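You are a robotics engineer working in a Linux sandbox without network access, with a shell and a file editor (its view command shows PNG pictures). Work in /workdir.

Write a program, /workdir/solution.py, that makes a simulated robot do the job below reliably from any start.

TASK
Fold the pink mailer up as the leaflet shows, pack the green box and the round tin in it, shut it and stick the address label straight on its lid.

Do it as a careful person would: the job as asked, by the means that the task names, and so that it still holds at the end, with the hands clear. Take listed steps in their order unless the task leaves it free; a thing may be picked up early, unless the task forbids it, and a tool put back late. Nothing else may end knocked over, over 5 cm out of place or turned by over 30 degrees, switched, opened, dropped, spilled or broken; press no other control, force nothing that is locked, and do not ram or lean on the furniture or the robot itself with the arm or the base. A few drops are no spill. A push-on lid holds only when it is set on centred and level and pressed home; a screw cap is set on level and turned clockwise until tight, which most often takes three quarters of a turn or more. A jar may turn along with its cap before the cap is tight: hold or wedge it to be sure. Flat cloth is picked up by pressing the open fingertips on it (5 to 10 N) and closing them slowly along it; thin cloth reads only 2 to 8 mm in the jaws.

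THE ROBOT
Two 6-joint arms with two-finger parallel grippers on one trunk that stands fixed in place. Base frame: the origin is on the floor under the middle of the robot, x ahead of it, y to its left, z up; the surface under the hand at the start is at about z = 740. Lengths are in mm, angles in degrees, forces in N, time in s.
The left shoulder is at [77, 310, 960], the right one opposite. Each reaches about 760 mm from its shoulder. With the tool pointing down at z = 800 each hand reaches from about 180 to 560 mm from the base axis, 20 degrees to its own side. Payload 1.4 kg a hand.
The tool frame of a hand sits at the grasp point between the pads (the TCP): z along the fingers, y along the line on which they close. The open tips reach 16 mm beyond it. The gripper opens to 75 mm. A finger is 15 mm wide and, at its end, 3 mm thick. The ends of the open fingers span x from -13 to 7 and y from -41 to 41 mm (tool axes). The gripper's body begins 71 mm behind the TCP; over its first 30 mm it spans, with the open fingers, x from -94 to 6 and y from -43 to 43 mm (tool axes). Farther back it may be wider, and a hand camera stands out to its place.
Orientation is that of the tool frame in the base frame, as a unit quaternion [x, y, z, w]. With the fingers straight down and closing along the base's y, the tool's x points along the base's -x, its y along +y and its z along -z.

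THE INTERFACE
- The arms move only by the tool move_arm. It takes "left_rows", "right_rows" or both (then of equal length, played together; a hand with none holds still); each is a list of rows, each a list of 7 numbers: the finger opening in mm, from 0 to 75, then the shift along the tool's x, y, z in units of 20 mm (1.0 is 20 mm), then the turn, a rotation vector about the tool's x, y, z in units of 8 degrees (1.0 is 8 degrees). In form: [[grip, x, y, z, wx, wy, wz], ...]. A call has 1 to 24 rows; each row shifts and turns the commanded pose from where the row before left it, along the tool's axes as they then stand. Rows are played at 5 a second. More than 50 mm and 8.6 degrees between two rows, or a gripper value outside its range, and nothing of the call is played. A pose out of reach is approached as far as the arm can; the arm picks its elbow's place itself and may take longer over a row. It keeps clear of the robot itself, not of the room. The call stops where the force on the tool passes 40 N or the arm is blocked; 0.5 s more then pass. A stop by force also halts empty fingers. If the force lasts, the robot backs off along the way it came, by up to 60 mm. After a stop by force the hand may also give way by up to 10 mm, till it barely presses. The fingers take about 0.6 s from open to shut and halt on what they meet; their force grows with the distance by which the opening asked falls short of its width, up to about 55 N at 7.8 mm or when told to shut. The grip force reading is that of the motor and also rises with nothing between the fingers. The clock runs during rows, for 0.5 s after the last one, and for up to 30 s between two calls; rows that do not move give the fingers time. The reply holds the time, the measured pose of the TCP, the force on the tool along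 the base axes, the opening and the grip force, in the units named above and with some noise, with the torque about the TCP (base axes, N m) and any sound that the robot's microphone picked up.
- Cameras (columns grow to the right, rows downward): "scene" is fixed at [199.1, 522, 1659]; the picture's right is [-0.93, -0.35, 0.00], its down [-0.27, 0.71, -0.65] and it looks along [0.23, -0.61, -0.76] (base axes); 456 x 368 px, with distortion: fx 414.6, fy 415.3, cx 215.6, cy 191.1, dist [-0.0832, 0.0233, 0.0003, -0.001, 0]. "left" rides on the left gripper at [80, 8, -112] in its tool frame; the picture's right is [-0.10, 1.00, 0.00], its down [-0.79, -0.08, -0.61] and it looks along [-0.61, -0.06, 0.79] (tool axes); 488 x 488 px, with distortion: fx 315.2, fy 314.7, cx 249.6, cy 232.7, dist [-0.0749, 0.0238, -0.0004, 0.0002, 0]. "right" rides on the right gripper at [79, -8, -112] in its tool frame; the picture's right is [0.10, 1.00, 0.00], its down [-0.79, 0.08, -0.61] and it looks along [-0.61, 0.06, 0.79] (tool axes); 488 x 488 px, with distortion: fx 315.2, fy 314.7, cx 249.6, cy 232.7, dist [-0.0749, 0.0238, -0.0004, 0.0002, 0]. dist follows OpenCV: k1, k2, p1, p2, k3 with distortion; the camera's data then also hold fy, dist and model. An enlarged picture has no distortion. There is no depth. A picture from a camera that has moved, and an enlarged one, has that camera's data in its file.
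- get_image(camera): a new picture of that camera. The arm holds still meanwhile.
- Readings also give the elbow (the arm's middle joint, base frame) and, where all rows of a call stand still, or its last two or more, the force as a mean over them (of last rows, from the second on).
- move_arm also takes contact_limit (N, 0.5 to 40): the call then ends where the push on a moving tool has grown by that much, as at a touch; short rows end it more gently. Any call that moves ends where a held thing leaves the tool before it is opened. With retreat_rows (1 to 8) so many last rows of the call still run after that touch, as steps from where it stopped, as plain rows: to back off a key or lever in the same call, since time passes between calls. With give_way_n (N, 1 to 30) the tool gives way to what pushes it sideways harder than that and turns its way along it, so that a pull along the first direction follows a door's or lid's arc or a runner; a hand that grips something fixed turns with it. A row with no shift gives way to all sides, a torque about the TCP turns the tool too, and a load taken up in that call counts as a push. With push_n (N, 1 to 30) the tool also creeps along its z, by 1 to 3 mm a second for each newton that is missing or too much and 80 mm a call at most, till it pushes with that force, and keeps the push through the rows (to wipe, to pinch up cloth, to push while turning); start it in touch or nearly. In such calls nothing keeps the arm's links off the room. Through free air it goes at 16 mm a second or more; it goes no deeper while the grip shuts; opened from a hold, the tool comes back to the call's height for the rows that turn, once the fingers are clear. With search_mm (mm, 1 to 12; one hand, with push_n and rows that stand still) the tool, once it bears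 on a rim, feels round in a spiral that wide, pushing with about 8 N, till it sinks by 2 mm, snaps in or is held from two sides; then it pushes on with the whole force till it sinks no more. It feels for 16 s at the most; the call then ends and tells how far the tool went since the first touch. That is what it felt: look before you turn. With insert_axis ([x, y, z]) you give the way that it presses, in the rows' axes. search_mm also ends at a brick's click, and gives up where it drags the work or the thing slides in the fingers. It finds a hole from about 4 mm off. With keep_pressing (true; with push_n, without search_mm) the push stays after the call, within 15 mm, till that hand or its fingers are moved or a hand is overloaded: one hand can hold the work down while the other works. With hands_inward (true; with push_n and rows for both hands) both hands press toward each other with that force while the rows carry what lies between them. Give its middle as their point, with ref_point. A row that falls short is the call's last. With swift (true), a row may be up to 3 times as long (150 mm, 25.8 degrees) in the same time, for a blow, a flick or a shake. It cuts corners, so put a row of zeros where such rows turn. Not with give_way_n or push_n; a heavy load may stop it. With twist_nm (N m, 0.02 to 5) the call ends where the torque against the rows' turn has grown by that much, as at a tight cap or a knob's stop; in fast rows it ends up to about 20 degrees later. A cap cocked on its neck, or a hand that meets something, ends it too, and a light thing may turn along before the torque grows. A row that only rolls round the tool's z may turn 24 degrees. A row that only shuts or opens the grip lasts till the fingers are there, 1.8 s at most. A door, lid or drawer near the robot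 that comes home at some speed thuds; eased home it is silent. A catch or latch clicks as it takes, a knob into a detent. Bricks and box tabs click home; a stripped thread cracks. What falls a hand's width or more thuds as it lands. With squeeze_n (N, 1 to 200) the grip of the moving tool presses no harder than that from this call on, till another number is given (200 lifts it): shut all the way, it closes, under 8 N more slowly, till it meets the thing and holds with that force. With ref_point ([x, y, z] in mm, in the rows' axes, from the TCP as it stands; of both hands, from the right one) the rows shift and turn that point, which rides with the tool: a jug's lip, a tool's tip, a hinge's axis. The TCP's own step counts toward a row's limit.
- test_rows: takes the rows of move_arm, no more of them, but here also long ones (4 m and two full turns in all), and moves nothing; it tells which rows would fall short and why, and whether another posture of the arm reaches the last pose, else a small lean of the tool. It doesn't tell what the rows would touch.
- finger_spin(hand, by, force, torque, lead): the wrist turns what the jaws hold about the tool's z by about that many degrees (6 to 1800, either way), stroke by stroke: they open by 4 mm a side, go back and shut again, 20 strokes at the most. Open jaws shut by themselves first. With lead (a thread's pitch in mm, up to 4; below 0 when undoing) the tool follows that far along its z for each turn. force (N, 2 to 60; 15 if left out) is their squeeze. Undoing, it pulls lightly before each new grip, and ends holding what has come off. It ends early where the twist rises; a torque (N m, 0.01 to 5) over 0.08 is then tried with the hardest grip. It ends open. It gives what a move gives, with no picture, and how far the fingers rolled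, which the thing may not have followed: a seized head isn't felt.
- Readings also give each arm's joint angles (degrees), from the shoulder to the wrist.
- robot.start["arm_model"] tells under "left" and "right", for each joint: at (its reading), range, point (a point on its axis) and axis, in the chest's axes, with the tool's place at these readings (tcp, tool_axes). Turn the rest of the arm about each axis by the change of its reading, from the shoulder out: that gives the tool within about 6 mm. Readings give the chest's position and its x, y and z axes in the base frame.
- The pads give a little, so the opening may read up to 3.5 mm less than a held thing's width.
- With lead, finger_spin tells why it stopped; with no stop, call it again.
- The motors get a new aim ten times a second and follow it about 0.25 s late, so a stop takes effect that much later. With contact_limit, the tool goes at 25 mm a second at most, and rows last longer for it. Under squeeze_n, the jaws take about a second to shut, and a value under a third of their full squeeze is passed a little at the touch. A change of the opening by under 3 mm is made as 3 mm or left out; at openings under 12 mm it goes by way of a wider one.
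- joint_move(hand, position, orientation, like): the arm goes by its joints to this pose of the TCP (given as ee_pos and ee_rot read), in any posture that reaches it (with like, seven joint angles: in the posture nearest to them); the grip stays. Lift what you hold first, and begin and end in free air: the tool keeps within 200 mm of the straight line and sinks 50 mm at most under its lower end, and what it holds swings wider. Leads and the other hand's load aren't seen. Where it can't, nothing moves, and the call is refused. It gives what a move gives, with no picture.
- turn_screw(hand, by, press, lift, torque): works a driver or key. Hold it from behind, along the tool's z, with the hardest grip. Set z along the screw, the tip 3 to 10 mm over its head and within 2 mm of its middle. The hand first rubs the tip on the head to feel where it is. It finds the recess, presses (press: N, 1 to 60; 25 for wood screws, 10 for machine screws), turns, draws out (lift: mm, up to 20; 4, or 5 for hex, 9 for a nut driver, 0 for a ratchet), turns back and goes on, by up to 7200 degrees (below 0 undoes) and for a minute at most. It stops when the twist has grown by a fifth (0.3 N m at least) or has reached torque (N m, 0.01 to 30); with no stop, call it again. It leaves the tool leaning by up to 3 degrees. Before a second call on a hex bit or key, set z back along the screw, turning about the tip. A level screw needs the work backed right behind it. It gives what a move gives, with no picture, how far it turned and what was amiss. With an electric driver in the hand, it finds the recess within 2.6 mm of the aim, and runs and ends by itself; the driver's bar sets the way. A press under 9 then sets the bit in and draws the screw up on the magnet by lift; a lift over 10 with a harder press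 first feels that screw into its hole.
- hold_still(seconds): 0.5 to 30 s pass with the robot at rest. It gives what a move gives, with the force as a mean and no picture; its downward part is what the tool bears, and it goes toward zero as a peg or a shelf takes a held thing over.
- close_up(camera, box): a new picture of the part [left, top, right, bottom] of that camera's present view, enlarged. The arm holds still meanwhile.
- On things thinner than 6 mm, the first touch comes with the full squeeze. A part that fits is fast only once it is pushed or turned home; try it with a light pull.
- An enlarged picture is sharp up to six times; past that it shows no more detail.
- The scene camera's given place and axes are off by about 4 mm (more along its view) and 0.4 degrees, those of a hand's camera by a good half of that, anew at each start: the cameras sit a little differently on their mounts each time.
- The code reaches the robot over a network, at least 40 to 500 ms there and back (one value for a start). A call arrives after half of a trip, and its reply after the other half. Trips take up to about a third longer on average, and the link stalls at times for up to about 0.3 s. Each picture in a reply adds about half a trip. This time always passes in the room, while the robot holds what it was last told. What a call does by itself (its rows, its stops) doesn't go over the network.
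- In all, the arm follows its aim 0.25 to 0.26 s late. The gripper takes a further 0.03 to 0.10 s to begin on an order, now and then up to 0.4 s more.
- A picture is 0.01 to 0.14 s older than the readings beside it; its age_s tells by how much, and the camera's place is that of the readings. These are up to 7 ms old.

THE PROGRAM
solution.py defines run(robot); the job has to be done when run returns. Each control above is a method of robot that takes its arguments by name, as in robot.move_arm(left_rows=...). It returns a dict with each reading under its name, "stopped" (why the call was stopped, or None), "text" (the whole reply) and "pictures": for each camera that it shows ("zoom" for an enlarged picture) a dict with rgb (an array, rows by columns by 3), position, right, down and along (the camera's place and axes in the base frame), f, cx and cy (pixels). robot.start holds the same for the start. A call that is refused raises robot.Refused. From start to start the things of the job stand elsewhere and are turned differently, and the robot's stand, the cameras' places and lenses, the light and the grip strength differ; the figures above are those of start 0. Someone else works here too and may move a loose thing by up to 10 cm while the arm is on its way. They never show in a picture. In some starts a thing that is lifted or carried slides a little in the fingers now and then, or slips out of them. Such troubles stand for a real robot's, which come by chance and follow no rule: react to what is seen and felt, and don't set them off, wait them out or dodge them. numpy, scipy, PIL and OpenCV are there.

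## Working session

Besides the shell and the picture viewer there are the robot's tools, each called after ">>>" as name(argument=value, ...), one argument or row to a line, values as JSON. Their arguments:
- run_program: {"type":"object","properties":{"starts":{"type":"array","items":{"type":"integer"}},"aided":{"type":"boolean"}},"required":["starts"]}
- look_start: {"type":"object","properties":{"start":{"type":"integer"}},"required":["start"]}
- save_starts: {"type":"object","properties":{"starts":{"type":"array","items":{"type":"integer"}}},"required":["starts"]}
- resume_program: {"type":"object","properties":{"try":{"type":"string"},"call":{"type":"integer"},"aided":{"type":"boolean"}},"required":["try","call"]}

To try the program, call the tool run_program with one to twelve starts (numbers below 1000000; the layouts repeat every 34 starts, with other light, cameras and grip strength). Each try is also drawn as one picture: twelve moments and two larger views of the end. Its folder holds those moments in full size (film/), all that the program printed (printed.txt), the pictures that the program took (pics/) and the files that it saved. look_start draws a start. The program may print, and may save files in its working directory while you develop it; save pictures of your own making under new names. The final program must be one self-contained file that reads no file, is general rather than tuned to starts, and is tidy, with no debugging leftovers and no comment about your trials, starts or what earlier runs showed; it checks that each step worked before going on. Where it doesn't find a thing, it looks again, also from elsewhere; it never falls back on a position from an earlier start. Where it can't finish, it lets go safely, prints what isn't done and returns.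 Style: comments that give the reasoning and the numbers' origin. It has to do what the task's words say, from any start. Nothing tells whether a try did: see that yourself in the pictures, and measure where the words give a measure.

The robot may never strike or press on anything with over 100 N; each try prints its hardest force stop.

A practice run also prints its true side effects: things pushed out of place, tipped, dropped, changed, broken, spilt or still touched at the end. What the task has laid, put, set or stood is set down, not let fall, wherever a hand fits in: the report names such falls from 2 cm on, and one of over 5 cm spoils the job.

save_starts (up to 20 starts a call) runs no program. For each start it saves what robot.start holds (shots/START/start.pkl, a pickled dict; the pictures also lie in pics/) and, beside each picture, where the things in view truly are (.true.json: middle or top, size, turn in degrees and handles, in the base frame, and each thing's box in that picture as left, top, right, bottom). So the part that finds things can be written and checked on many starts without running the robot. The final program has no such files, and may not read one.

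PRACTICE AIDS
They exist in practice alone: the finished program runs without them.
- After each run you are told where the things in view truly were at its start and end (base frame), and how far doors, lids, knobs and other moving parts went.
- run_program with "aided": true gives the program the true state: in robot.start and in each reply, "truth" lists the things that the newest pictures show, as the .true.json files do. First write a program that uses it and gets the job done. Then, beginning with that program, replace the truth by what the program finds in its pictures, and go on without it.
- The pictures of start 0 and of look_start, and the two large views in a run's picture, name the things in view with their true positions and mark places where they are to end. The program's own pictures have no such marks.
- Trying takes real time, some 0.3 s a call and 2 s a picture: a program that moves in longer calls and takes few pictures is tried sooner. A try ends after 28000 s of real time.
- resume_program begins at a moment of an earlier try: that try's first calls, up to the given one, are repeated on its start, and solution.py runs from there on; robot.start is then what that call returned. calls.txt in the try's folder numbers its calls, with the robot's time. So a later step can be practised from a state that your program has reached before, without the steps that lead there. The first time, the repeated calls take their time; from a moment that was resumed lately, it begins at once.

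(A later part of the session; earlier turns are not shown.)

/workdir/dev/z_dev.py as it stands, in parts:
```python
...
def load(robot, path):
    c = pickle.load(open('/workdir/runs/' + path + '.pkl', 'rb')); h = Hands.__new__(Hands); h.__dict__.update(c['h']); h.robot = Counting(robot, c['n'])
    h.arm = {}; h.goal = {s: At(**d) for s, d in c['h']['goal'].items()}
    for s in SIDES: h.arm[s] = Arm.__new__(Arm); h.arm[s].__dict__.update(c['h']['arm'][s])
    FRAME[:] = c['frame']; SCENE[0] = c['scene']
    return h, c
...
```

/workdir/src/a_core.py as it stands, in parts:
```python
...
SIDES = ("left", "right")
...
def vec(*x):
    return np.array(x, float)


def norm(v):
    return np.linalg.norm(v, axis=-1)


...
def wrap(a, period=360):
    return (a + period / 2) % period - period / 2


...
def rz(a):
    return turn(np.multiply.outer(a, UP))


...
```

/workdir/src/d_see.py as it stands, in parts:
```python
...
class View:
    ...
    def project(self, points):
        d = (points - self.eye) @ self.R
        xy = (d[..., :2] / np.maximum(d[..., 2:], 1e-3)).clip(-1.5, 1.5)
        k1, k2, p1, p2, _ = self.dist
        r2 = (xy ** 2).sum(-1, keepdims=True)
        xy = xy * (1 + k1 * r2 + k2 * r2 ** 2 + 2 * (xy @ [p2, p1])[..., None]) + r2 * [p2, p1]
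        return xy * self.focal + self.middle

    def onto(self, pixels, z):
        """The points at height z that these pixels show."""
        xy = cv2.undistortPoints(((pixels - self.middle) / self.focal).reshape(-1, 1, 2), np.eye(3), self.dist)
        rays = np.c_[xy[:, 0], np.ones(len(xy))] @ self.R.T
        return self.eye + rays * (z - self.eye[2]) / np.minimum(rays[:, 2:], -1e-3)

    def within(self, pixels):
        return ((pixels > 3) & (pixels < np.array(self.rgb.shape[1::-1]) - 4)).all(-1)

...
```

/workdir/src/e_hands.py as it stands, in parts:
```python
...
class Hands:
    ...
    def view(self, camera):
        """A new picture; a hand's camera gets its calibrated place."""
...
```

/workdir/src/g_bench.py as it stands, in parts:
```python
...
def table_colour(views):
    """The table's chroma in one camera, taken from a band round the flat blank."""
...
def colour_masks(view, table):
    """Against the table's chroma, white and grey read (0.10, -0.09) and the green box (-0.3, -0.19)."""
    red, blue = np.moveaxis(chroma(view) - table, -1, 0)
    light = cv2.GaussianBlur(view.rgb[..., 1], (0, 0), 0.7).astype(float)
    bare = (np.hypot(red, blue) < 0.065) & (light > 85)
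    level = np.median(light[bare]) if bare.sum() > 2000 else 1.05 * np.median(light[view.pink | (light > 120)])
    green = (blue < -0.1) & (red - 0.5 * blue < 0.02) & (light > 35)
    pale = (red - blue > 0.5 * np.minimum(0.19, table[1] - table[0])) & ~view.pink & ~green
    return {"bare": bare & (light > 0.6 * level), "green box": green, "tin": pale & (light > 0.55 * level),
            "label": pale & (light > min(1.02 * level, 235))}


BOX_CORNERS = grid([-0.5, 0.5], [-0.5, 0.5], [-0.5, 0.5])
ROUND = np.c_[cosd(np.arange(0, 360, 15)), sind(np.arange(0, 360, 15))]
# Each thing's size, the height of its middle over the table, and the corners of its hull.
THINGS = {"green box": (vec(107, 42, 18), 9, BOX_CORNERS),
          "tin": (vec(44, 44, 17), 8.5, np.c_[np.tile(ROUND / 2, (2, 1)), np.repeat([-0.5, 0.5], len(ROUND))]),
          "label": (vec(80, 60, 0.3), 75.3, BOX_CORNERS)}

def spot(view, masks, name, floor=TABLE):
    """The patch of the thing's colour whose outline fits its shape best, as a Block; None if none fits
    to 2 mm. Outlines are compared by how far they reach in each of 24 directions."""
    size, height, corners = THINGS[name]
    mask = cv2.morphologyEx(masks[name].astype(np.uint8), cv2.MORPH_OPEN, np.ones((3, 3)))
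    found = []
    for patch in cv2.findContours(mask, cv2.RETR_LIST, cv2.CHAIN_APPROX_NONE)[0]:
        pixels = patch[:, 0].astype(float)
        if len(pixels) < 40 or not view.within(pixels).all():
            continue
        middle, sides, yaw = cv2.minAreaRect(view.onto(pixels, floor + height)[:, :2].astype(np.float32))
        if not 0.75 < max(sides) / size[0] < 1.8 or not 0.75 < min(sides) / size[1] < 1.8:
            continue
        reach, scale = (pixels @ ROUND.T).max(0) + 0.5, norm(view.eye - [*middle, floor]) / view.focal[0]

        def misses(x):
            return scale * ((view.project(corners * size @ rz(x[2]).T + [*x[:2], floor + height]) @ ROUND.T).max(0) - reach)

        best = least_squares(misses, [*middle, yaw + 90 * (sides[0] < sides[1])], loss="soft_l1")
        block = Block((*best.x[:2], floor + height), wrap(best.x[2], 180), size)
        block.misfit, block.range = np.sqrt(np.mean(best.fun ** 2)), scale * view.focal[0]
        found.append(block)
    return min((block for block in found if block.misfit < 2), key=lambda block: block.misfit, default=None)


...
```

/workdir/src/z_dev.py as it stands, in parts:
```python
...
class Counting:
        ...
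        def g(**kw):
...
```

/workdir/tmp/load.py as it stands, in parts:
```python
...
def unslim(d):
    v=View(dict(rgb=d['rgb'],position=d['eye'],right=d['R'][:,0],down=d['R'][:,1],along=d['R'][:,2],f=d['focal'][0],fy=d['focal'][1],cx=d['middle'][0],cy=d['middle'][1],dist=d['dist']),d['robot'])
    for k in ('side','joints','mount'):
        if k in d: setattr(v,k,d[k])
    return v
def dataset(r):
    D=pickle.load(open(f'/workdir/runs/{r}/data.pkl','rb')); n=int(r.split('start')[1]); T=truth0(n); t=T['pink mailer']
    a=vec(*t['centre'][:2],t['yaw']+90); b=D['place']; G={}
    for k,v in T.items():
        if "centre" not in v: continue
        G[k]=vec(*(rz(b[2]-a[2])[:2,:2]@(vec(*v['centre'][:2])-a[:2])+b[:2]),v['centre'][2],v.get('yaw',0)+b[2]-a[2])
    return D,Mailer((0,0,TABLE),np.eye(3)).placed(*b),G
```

View /workdir/tmp/a.png

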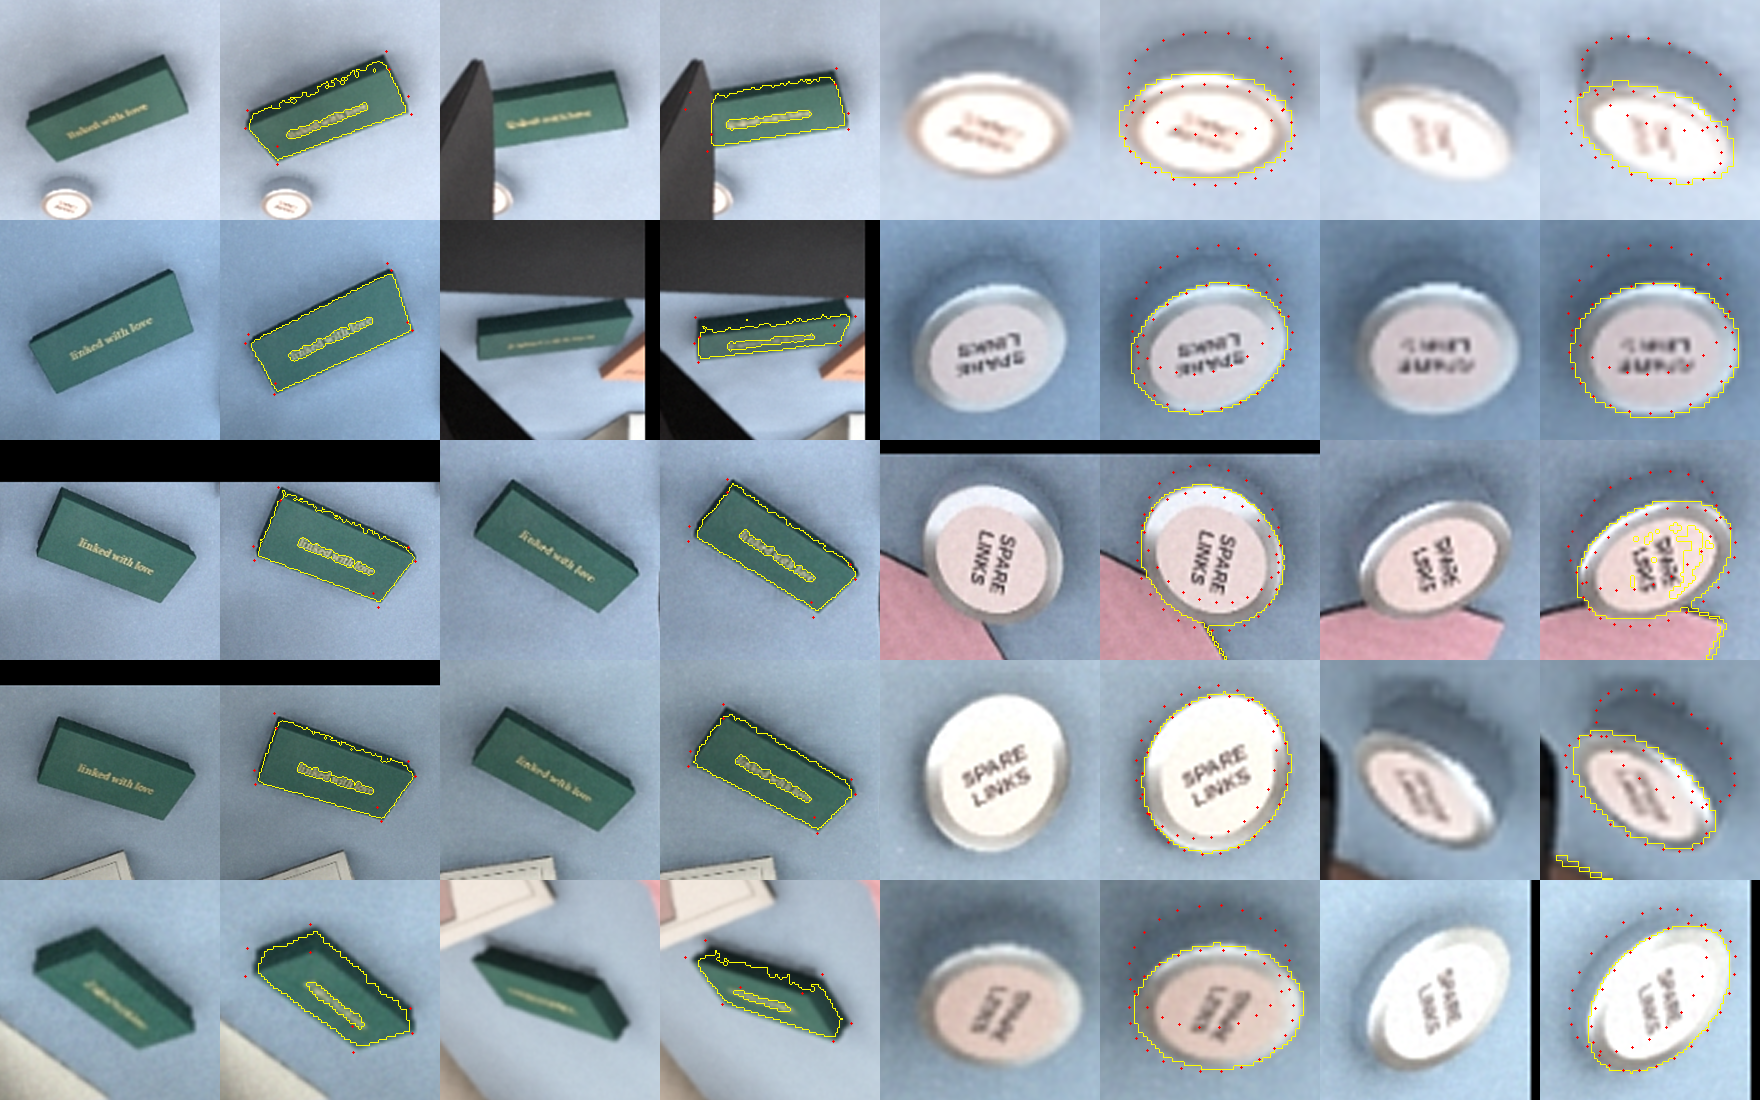

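```bash
cd /workdir; python3 - <<'E'
s=open('src/g_bench.py').read()
s=s.replace('''    green = (blue < -0.1) & (red - 0.5 * blue < 0.02) & (light > 35)
    pale = (red - blue > 0.5 * np.minimum(0.19, table[1] - table[0])) & ~view.pink & ~green
    return {"bare": bare & (light > 0.6 * level), "green box": green, "tin": pale & (light > 0.55 * level),
            "label": pale & (light > min(1.02 * level, 235))}
''','''    pale = (red - blue > 0.085) & (red > 0) & (red < 0.25)
    return {"bare": bare & (light > 0.6 * level), "green box": (red + blue < -0.2) & (blue < -0.03) & (light > 12),
            "tin": pale & (light > 0.55 * level), "label": pale & (light > min(1.02 * level, 235))}
''')
s=s.replace('''# Each thing's size, the height of its middle over the table, and the corners of its hull.
THINGS = {"green box": (vec(107, 42, 18), 9, BOX_CORNERS),
          "tin": (vec(44, 44, 17), 8.5, np.c_[np.tile(ROUND / 2, (2, 1)), np.repeat([-0.5, 0.5], len(ROUND))]),
''','''# Each thing's size, the height of its middle over the table, and the corners of what shows of it
# (the tin's side mirrors the table, so only its lid counts).
THINGS = {"green box": (vec(105, 42, 18), 9, BOX_CORNERS),
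          "tin": (vec(44, 44, 17), 8.5, np.c_[ROUND / 2, np.full(len(ROUND), 0.5)]),
''')
s=s.replace("cv2.MORPH_OPEN, np.ones((3, 3)))\n    found","cv2.MORPH_OPEN, cv2.getStructuringElement(cv2.MORPH_ELLIPSE, (5, 5)))\n    found")
s=s.replace("view.onto(pixels, floor + height)","view.onto(pixels, floor + height + size[2] / 2)")
open('src/g_bench.py','w').write(s)
E
cat > tmp/t_spot.py <<'E'
exec(open('tmp/load.py').read())
for r in sys.argv[1:]:
  D,m,G=dataset(r); V=[unslim(s) for s in D['sights']+D['survey'][:4]]
  tc={s:table_colour([v for v in V[:-4] if v.side==s]) for s in SIDES}; t0=time.time(); M=[colour_masks(v,tc[v.side]) for v in V]
  for name,tn,dy in (('green box','green box',0),('tin','round tin',0),('label','address label',90)):
    out=[]
    for k,(v,mk) in enumerate(zip(V,M)):
      b=spot(v,mk,name)
      if b:
        d=b.centre[:2]-G[tn][:2]; out.append(f'{k}:({d[0]:.0f},{d[1]:.0f},{wrap(b.yaw-G[tn][3]-dy,180) if name!="tin" else 0:.0f}|{b.misfit:.1f},{b.range:.0f})')
    print(r[-7:],name,*out)
E
python3 tmp/t_spot.py 077_start37 077_start65 078_start75 078_start83 078_start85; python3 -c "
import json;print([t for t in json.load(open('/workdir/shots/5/pics/000_scene.true.json'))['things'] if t['name'] in('green box','round tin','address label','label feeder')])"
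```

```text
start37 green box
start37 tin 14:(-4,-1,0|1.1,602) 16:(-3,-3,0|0.8,584) 17:(-5,1,0|0.8,543) 22:(-4,1,0|0.6,442) 24:(-4,-6,0|1.1,652)
start37 label 7:(5,3,-5|1.9,501) 17:(2,1,-1|1.6,472) 24:(0,0,1|1.3,353)
start65 green box 23:(2,1,-1|1.6,364)
start65 tin 1:(-0,-5,0|1.4,750) 14:(-1,-4,0|1.5,656) 16:(-2,-5,0|1.7,586) 21:(-2,-6,0|1.5,683) 22:(-0,-2,0|0.9,348) 23:(1,1,0|1.1,434)
start65 label 1:(-0,0,-1|0.6,386) 12:(-88,646,-21|1.6,610) 20:(-3,-2,1|1.4,704) 24:(1,1,0|0.7,343)
start75 green box 22:(0,2,0|1.6,318) 23:(0,3,1|1.9,403)
start75 tin 7:(-4,2,0|1.7,393) 8:(-3,-0,0|1.7,405) 16:(-3,-3,0|1.7,449) 17:(-4,-1,0|1.8,405) 18:(-72,-199,0|2.0,356) 20:(-3,2,0|0.8,377) 21:(-4,-5,0|1.9,561) 22:(-1,2,0|0.5,306) 23:(-2,4,0|0.8,388)
start75 label 1:(2,1,1|0.6,357) 25:(1,1,1|0.6,385)
start83 green box 18:(2,4,-2|1.7,500) 22:(2,1,-0|1.6,326) 23:(2,1,-1|1.8,411)
start83 tin 11:(1,-3,0|1.4,601) 12:(-2,-1,0|0.9,572) 15:(-2,-4,0|0.8,526) 19:(-1,-3,0|1.2,614) 21:(-2,-4,0|1.1,674) 23:(-1,0,0|0.8,357)
start83 label 1:(-0,1,0|1.1,388) 3:(-2,0,1|1.1,525) 24:(-1,1,0|0.7,344) 25:(-0,1,0|1.2,421)
start85 green box 22:(3,2,-3|1.7,512)
start85 tin 0:(-1,-1,0|0.8,418) 1:(-1,-4,0|1.3,689) 9:(-4,-2,0|0.9,507) 11:(-1,-5,0|1.6,628) 13:(-1,-2,0|1.0,503) 15:(-2,-3,0|1.2,590) 16:(-3,-3,0|1.1,523) 18:(-3,-0,0|1.2,489) 19:(-3,-4,0|1.2,618) 21:(-3,-2,0|1.3,651) 22:(-1,3,0|0.9,372) 23:(-2,4,0|1.0,455)
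start85 label 11:(-75,543,-7|1.2,668) 24:(1,-0,1|0.9,382)
[{'name': 'green box', 'centre': [502.0, 187.0, 749.0], 'size': [107.0, 42.0, 18.0], 'yaw': -137.0, 'tilt': 0, 'foot_top_z': [740.0, 758.0], 'box': [193, 151, 230, 181]}, {'name': 'round tin', 'centre': [325.0, 218.0, 748.0], 'size': [44.0, 44.0, 17.0], 'yaw': -100.0, 'tilt': 0, 'foot_top_z': [740.0, 757.0], 'box': [127, 164, 144, 180]}, {'name': 'address label', 'centre': [443.0, -295.0, 815.0], 'size': [60.0, 80.0, 0.0], 'yaw': -103.0, 'tilt': 0, 'foot_top_z': [815.0, 816.0], 'box': [242, 282, 301, 316]}]
```

```bash
cd /workdir; cat > tmp/t.py <<'E'
exec(open('tmp/load.py').read())
ims=[]
for r in ('077_start37','077_start65','078_start75','078_start83','078_start85'):
  D,m,G=dataset(r); V=[unslim(s) for s in D['sights']+D['survey'][:4]]
  tc={s:table_colour([v for v in V[:-4] if v.side==s]) for s in SIDES}; g=G['green box']
  for k,view in enumerate(V):
    P=BOX_CORNERS*[107,42,18]@rz(g[3]).T+g[:3]
    if not(view.within(view.project(P)).all() and view.project(P)[:,1].max()<180) or norm(view.eye-P[0])>520: continue
    mk=colour_masks(view,tc[view.side])['green box']; mask=cv2.morphologyEx(mk.astype('u1'),cv2.MORPH_OPEN,cv2.getStructuringElement(2,(5,5)))
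    cs=[c[:,0].astype(float) for c in cv2.findContours(mask,0,1)[0] if cv2.pointPolygonTest(c,view.project(g[:3]).tolist(),0)>0]
    if not cs: continue
    reach=(cs[0]@ROUND.T).max(0)+.5; sc=norm(view.eye-g[:3])/view.focal[0]
    b=least_squares(lambda x: sc*((view.project(BOX_CORNERS*[x[3],x[4],18]@rz(x[2]).T+[*x[:2],749])@ROUND.T).max(0)-reach),[*g[:2],g[3],105,42])
    print(r[-7:],k,b.x-[*g[:2],g[3],0,0],np.sqrt(np.mean(b.fun**2)).round(2),round(sc,2))
E
python3 tmp/t.py
```

```text
start37 22 [  0.18  -1.27  -0.26 103.75  36.3 ] 0.8 1.15
start65 23 [  2.12   1.39  -0.74 106.89  37.24] 0.58 1.13
start75 22 [ -0.73   1.78   0.71 104.13  39.18] 0.67 0.99
start83 8 [ 0.35  1.33  0.65 97.84 39.22] 0.64 1.69
start83 22 [  1.37   1.37   0.45 104.35  38.94] 0.8 1.02
```

```bash
cd /workdir; awk '/    def pinch/{f=1} /    def on_lid/{f=0} f' runs/033_start5/solution.py | head -56; grep -v '^    !' runs/033_start5/log.txt | cut -c1-170 | head -40
```

```text
    def pinch(self, side, panel, inner, edge, az, pitch, lean=48, press=26, squeeze=11):
        """Starts a crease with one hand. One fingertip presses the base at `inner`, the other
        squeezes the panel's edge at `edge`, and the hand leans over the first fingertip, so that
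        friction lifts the edge."""
        hinge, out = PANELS[panel][1:3]
        axis, inner = cross(out, UP), vec(*inner, CARD)
        start = self.mailer.folds[panel]
        if "top" in panel:
            start += self.mailer.folds[panel.replace("top", "inner")]
            hinge = hinge + 3.4 * out

        def rim(angle):
            return hinge + turn(axis * angle) @ (vec(*edge, CARD / 2) - hinge)

        across = unit((rim(start) - inner) * [1, 1, 0])
        x = cross(UP, across)
        x *= np.sign(x @ [cosd(az), sind(az), 0])
        upright = turn(axis * -1.5) @ held(np.degrees(np.arctan2(x[1], x[0])), pitch)
        above = rim(start)[2] - 0.3  # how far up the outer finger the edge lies
        middle = inner + 37.5 * across
        hold = vec(0, 0, -press)
        self.hands.move(**{side: [self.at(middle + [0, 0, above + 25], upright, 75), self.at(middle + [0, 0, 8])]},
                        options=dict(squeeze_n=200))
        down = self.at(middle - [0, 0, 5], upright, 75, hold, cross(-25 * across, hold))
        self.hands.move(**{side: [self.at(middle - [0, 0, 7]), down]}, speed=40)
        self.hands.move(**{side: [At(down.tip, down.R, 45, down.push, down.twist)] * 4}, options=dict(squeeze_n=squeeze))
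        way = []
        for angle in np.arange(start + 2, 135, 4.0):
            span = rim(angle) - inner
            flat = np.hypot(span @ out, span[2])
            tilt = np.degrees(np.arctan2(span[2], span @ out) - np.arcsin((above - 1.2) / flat))
            if tilt > lean:
                break
            Q = turn(axis * tilt)
            middle = inner + Q @ across * (span @ (Q @ across)) / 2
            lift = 2 * turn(axis * angle) @ UP
            way.append(self.at(middle - [0, 0, 2], Q @ upright, 30, hold, cross(inner - middle, hold) + cross(span, lift)))
        for first in range(0, len(way), self.chunk):
            self.hands.move(**{side: way[first:first + self.chunk]}, speed=40)
            self.note()
        # Lean back the same way and let the card spring back between the fingers.
        width = self.hands.width(side)
        back = [At(w.tip, w.R, width + (75 - width) * f, w.push, w.twist) for w, f in zip(way[::-2], np.linspace(0, 1, len(way[::-2])))]
        self.hands.goal[side].grip = width
        self.hands.move(**{side: back + [down, self.at(middle + [0, 0, 2]), self.at((*middle[:2], 60))]}, options=dict(squeeze_n=200))

    def raise_front(self, v=-30):
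        hands = self.hands
        for _ in range(2):
            edge = -54 - 57.5 * cosd(self.mailer.folds["front"])
            self.pinch("right", "front", (edge + 70, v), (-111.5, v), -90, 8)
            expect(self, front=20 + 15 * _)
            self.look()
        hold = (0, 0, -12)
        hands.move(right=[self.at((-76, v, 50), held(-90, 20), 75), self.at((-76, v, 3)), self.at((-76, v, 3), push=hold)], speed=80)
        hands.move(right=[self.at((-66, v, 3), grip=35, push=hold), self.at((-56, v, 3), grip=20, push=hold),
#3 5.3 R at [-18.6 -63.6  61.8] d [1.4 1.4 1.8] r [-0.  -0.6  0.2] F [-0.3  1.3  1.9] w 75.0 g 0.0 
#3 5.3 L at [ 71.  140.5 120.8] d [1.  0.5 0.8] r [-0.  -0.2  0.2] F [ 1.8 -0.8  0.4] w 75.0 g 0.1 
#4 6.3 R at [-16.9 -64.   14.2] d [3.1 1.  2.2] r [ 0.  -0.6  0.1] F [2.9 2.2 0.3] w 75.0 g 0.1 
#5 9.2 R at [-24.2 -64.3   0.6] d [-4.2  0.7  2.6] r [-0.5  1.   0.1] F [ 0.4 -0.4 25. ] w 74.9 g 0.0 
#6 11.0 L at [79.6 88.4 14.9] d [ 2.3 -0.1  4.1] r [-0.4 -0.3 -0.2] F [-5.2  4.8  1.6] w 75.0 g 0.0 
#7 14.2 L at [77.  87.6 -3.3] d [-0.3 -0.9 -1.1] r [-0.1  0.2 -0.4] F [ 2.2 -1.4 24.3] w 75.0 g 0.0 
#8 20.4 L at [75.1 87.1 -3.3] d [-2.2 -1.4 -1.1] r [-0.3  0.6 -0.2] F [ 0.6  0.6 25.1] w 69.5 g 14.2 
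#9 24.4 L at [61.1 86.6 15.4] d [-2.8 -0.7 -7.4] r [ 0.3  1.1 -1.2] F [ 4.2 -1.8 21. ] w 57.3 g 5.9 
#10   >> M[337.0, -79.0, 741.0] 2.0 tilt 0 Lbe=21 B=42
#11 29.6 L at [65.3 91.9 55.6] d [ 1.3  4.6 -4.4] r [ 0.8 -0.3 -0.1] F [-1.5  1.5 -2.1] w 74.8 g 0.0 
#12   >> M[337.0, -79.0, 741.0] 3.0 tilt 0 Lbe=9 Lw=-1 B=15
SAVED s0 call 12
#13 31.8 L at [160.6 122.2  17.9] d [-0.7  1.2  3.4] r [ 0.2 -0.4  0.2] F [ 2.2 -1.1  1.5] w 74.8 g 0.1 
#14 33.0 L at [161.3 122.    4.4] d [0.  1.  2.9] r [ 0.3 -0.3  0.3] F [-1.6  1.   1.6] w 74.8 g 0.1 
#15   >> M[337.0, -79.0, 741.0] 3.0 tilt 0 Lw=-1 Lbe=9 B=15 lid=-1
#16 34.0 L at [154.3 120.1   6. ] d [-0.1 -0.9  1.3] r [-0.1  0.2 -0.1] F [ 9.2 -2.3  0.6] w 74.9 g 0.7 
#17   >> M[337.0, -79.0, 741.0] 3.0 tilt 0 Lw=-1 Lbe=9 B=15 lid=-1
SAVED s1 call 17
#18 35.5 L at [144.6 119.3  30.4] d [ 3.8  1.8 -0.7] r [ 0.5 -0.3  0.2] F [10.4 -2.4 -2.4] w 75.0 g 0.5 
#19   >> M[337.0, -79.0, 741.0] 3.0 tilt 0 Lw=2 Lbe=9 B=23 lid=2
#20 38.1 L at [108.3 113.5  79.9] d [ 8.2  9.3 -3.3] r [ 1.7 -0.5  1.7] F [-0.7  4.   0.4] w 66.6 g 1.7 
#21   >> M[337.0, -79.0, 741.0] 3.0 tilt 0 Lw=11 Lbe=9 B=42 lid=9
#22 40.3 L at [ 42.3 104.8 106. ] d [ 0.3  4.8 -4.4] r [1.4 0.4 0.8] F [4.8 1.3 0. ] w 45.2 g 0.6 
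#23   >> M[337.0, -79.0, 741.0] 3.0 tilt 0 Lw=9 Lbe=9 B=78 lid=8
SAVED s2 call 23
```

```bash
cd /workdir; for n in 034 039 041; do echo == $n; grep  '>>' runs/${n}_start5/log.txt | cut -c1-150 | head -24; done; echo; grep '>>\|heard' runs/065_start5/log.txt | cut -c1-170
```

```text
== 034
#25   >> M[336.0, -79.0, 741.0] 3.0 tilt 0 Lw=10 Lbe=9 lid=6 B=82 tuck=-2
#27   >> M[334.0, -78.0, 742.0] 4.0 tilt 0 Lw=3 lid=16 Lbe=9 B=76 tuck=-4
#29   >> M[334.0, -78.0, 741.0] 4.0 tilt 0 Lw=2 lid=15 Lbe=9 B=76 tuck=-1
#31   >> M[334.0, -78.0, 741.0] 4.0 tilt 0 Lw=2 lid=15 Lbe=9 tuck=-1 B=76
#33   >> M[324.0, -89.0, 742.0] 0.0 tilt 0 Lw=4 lid=14 Lbe=8 tuck=-1 Lt=1 B=106
#36   >> M[328.0, -93.0, 741.0] -1.0 tilt 0 Lw=2 lid=3 Lbe=1 tuck=-1 Lt=1 B=128
#38   >> M[328.0, -94.0, 745.0] -3.0 tilt 2 Lw=6 lid=1 Lbe=6 tuck=-1 Lo=2 B=95 Lt=1
#40   >> M[351.0, -102.0, 750.0] -1.0 tilt 4 Lw=4 lid=3 Lbe=6 tuck=-1 B=84 Lo=2 Lt=1
#42   >> M[348.0, -98.0, 741.0] 1.0 tilt 0 Lw=5 tuck=-1 Lbe=6 Rbe=-1 lid=1
== 039
#33   >> M[351.0, -80.0, 744.0] 5.0 tilt 2 Lw=-2 lid=15 Lbe=9 tuck=-1 B=73 Lo=2 Lt=1
#35   >> M[343.0, -77.0, 742.0] -3.0 tilt 0 Lw=5 lid=31 Lbe=8 Lo=-1 tuck=-1 Lfe=1 Lt=1 B=110 F=1
#37   >> M[354.0, -78.0, 741.0] -3.0 tilt 0 Lw=2 Lfe=1 lid=4 Lbe=-1 Lt=1 tuck=-1 F=1 B=136
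#40   >> M[356.0, -80.0, 741.0] -2.0 tilt 0 Lw=6 tuck=-1 Lbe=4 lid=2 Rbe=-1
#43   >> M[357.0, -80.0, 741.0] -3.0 tilt 0 Lbe=4 B=72 Lt=1 Lw=4 Lfe=1 F=1 lid=1
#48   >> M[357.0, -80.0, 741.0] -3.0 tilt 0 Lbe=4 B=65 Lt=1 Lfe=1 Lw=4
#50   >> M[357.0, -80.0, 741.0] -3.0 tilt 0 Lbe=4 B=65 Lt=1 Lfe=1 Lw=4
#54   >> M[357.0, -80.0, 741.0] -3.0 tilt 0 Lbe=4 B=65 Lt=1 Lfe=1 Lw=4
#56   >> M[357.0, -80.0, 741.0] -3.0 tilt 0 Lbe=4 B=65 Lt=1 Lfe=1 Lw=4
#58   >> M[357.0, -80.0, 741.0] -3.0 tilt 0 Lbe=4 B=65 Lt=1 Lfe=1 Lw=4 Rbe=-1
#60   >> M[357.0, -80.0, 741.0] -3.0 tilt 0 Lbe=4 B=65 Lt=1 Rbe=-1 Lfe=1 Lw=4
#62   >> M[357.0, -80.0, 741.0] -3.0 tilt 0 Lbe=4 B=65 Rbe=-1 Lt=1 Lfe=1
#64   >> M[357.0, -80.0, 741.0] -3.0 tilt 0 Lbe=4 B=65 Rbe=-1 Lt=1 Lfe=1
#67   >> M[357.0, -80.0, 741.0] -3.0 tilt 0 Lbe=4 B=65 Lt=1 Lfe=1 Lw=4
== 041
#56   >> M[357.0, -80.0, 741.0] -3.0 tilt 0 Lbe=4 F=3 B=65 Lt=1 Lfe=1 Lw=4
#58   >> M[357.0, -80.0, 741.0] -3.0 tilt 0 Lbe=4 B=65 Lt=1 F=3 Lfe=1 Lw=4
#64   >> M[357.0, -81.0, 741.0] -3.0 tilt 0 Lbe=4 F=38 B=65 Lt=1 Lfe=1 Lw=4
#66   >> M[357.0, -81.0, 741.0] -3.0 tilt 0 Lbe=4 B=65 Lt=1 F=16 Lfe=1 Lw=4
#70   >> M[357.0, -81.0, 741.0] -3.0 tilt 0 F=26 Lbe=4 B=65 Lt=1 Lfe=1 Lw=4
#72   >> M[357.0, -81.0, 741.0] -2.0 tilt 0 F=47 Lbe=4 B=65 Lt=1 Lfe=1 Lw=4
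#74   >> M[358.0, -81.0, 741.0] -2.0 tilt 0 F=79 Lbe=4 B=65 Lt=1 Lfe=1 Lw=4
#76   >> M[358.0, -81.0, 741.0] -2.0 tilt 0 F=106 Lbe=4 Lfe=1 B=65 Lt=1 Lw=4 Rbe=-1
#78   >> M[358.0, -81.0, 741.0] -2.0 tilt 0 F=136 Lbe=4 Lfe=-3 Rfe=-3 B=65 Lt=1 Rbe=-1 Lw=4
#80   >> M[358.0, -81.0, 741.0] -2.0 tilt 0 F=136 Lbe=4 Lfe=-4 Rfe=-4 B=65 Lt=1 Rbe=-1 Lw=4
#83   >> M[358.0, -81.0, 741.0] -2.0 tilt 0 Lbe=4 B=65 F=81 Lt=1 Lfe=-1 Rfe=-1 Lw=4

#189   >> M[355.0, -22.0, 741.0] -2.0 tilt 0 Rt=54 Lw=2 Ri=10 Rfe=92 Ro=90 Rbe=90 lid=2 tuck=1 F=86 Lbe=86
#191   >> M[355.0, -22.0, 741.0] -2.0 tilt 0 Rfe=92 Ri=52 Ro=90 Lw=2 Rt=99 Rbe=90 lid=2 F=86 tuck=1 B=89 Lbe=86
#193   >> M[356.0, -22.0, 742.0] -2.0 tilt 0 Rfe=90 Ri=111 Ro=90 Rt=69 Lw=2 Rbe=90 lid=2 F=86 tuck=1 Lbe=86
    ! heard: click, click
#197   >> M[355.0, -22.0, 741.0] -2.0 tilt 0 Rfe=90 Ri=99 Ro=90 Lw=2 Rt=82 Rbe=90 lid=2 F=88 tuck=1 Lbe=86
#199   >> M[355.0, -22.0, 741.0] -2.0 tilt 0 Lw=2 Rt=82 Rfe=90 Ri=97 Ro=90 lid=2 Rbe=90 tuck=1 Lbe=86 F=88
#201   >> M[353.0, -21.0, 741.0] -1.0 tilt 0 Rt=82 Rfe=90 Ri=97 Ro=90 Rbe=90 lid=2 F=88 B=89 tuck=1 Lw=3
#206   >> M[358.0, -47.0, 742.0] 0.0 tilt 1 Rfe=90 F=88 Rt=82 Ri=97 Ro=90 Rbe=90 B=90 lid=1 Lfe=90 Lbe=86
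#209   >> M[357.0, -49.0, 769.0] 0.0 tilt 1 Rfe=90 Lt=1 F=88 Rt=82 Ri=97 Ro=90 Rbe=90 Lfe=90 Lbe=86
#211   >> M[359.0, -47.0, 742.0] 0.0 tilt 1 Li=4 Rfe=90 Lt=4 F=88 Rt=82 Ri=97 Ro=90 Lo=8 Rbe=90 Lfe=90 Lbe=86
#213   >> M[359.0, -47.0, 742.0] 0.0 tilt 0 Li=1 Lt=2 Rfe=90 F=88 Lo=46 Lfe=90 Rt=82 Ri=97 Ro=90 Lbe=86 Lw=3
#215   >> M[359.0, -47.0, 742.0] 0.0 tilt 0 Li=1 Lt=1 Rfe=90 Lo=44 F=88 Lfe=90 Rt=82 Ri=97 Ro=90 Lbe=86 Rbe=90
#217   >> M[359.0, -47.0, 743.0] 0.0 tilt 1 Li=-3 Lt=2 Rfe=90 Lfe=90 Lo=90 F=89 Rt=82 Ri=97 Ro=90 Lbe=90 Lw=3
#219   >> M[359.0, -47.0, 742.0] 0.0 tilt 0 Rfe=90 F=88 Rt=82 Ri=97 Li=1 Ro=90 Rbe=90 Lt=22 Lw=3 Lfe=90 Lo=43
#221   >> M[359.0, -48.0, 741.0] 0.0 tilt 0 Lt=54 Li=9 Rfe=90 Lfe=91 Lo=90 F=88 Rt=82 Ri=97 Ro=90 Lbe=90 Lw=3
#223   >> M[359.0, -48.0, 741.0] 0.0 tilt 0 Lfe=90 Li=50 Lo=90 Lt=99 Rfe=90 Lbe=90 F=88 Rt=82 Ri=97 Ro=90 Rbe=90
#225   >> M[360.0, -48.0, 741.0] 0.0 tilt 0 Lfe=90 Li=107 Lo=90 Lt=73 Rfe=90 Lbe=90 F=88 Rt=82 Ri=97 Ro=90 Rbe=90
    ! heard: click, click
#229   >> M[359.0, -48.0, 741.0] 0.0 tilt 0 Lfe=90 Li=99 Lo=90 Lt=81 Rfe=90 Lbe=90 F=88 Rt=82 Ri=97 Ro=90 Rbe=90
#231   >> M[359.0, -48.0, 742.0] 0.0 tilt 1 Rfe=90 Lt=81 F=89 Rt=82 Ri=97 Ro=90 Lfe=90 Li=98 Lo=90 Lw=3 Lbe=90
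```

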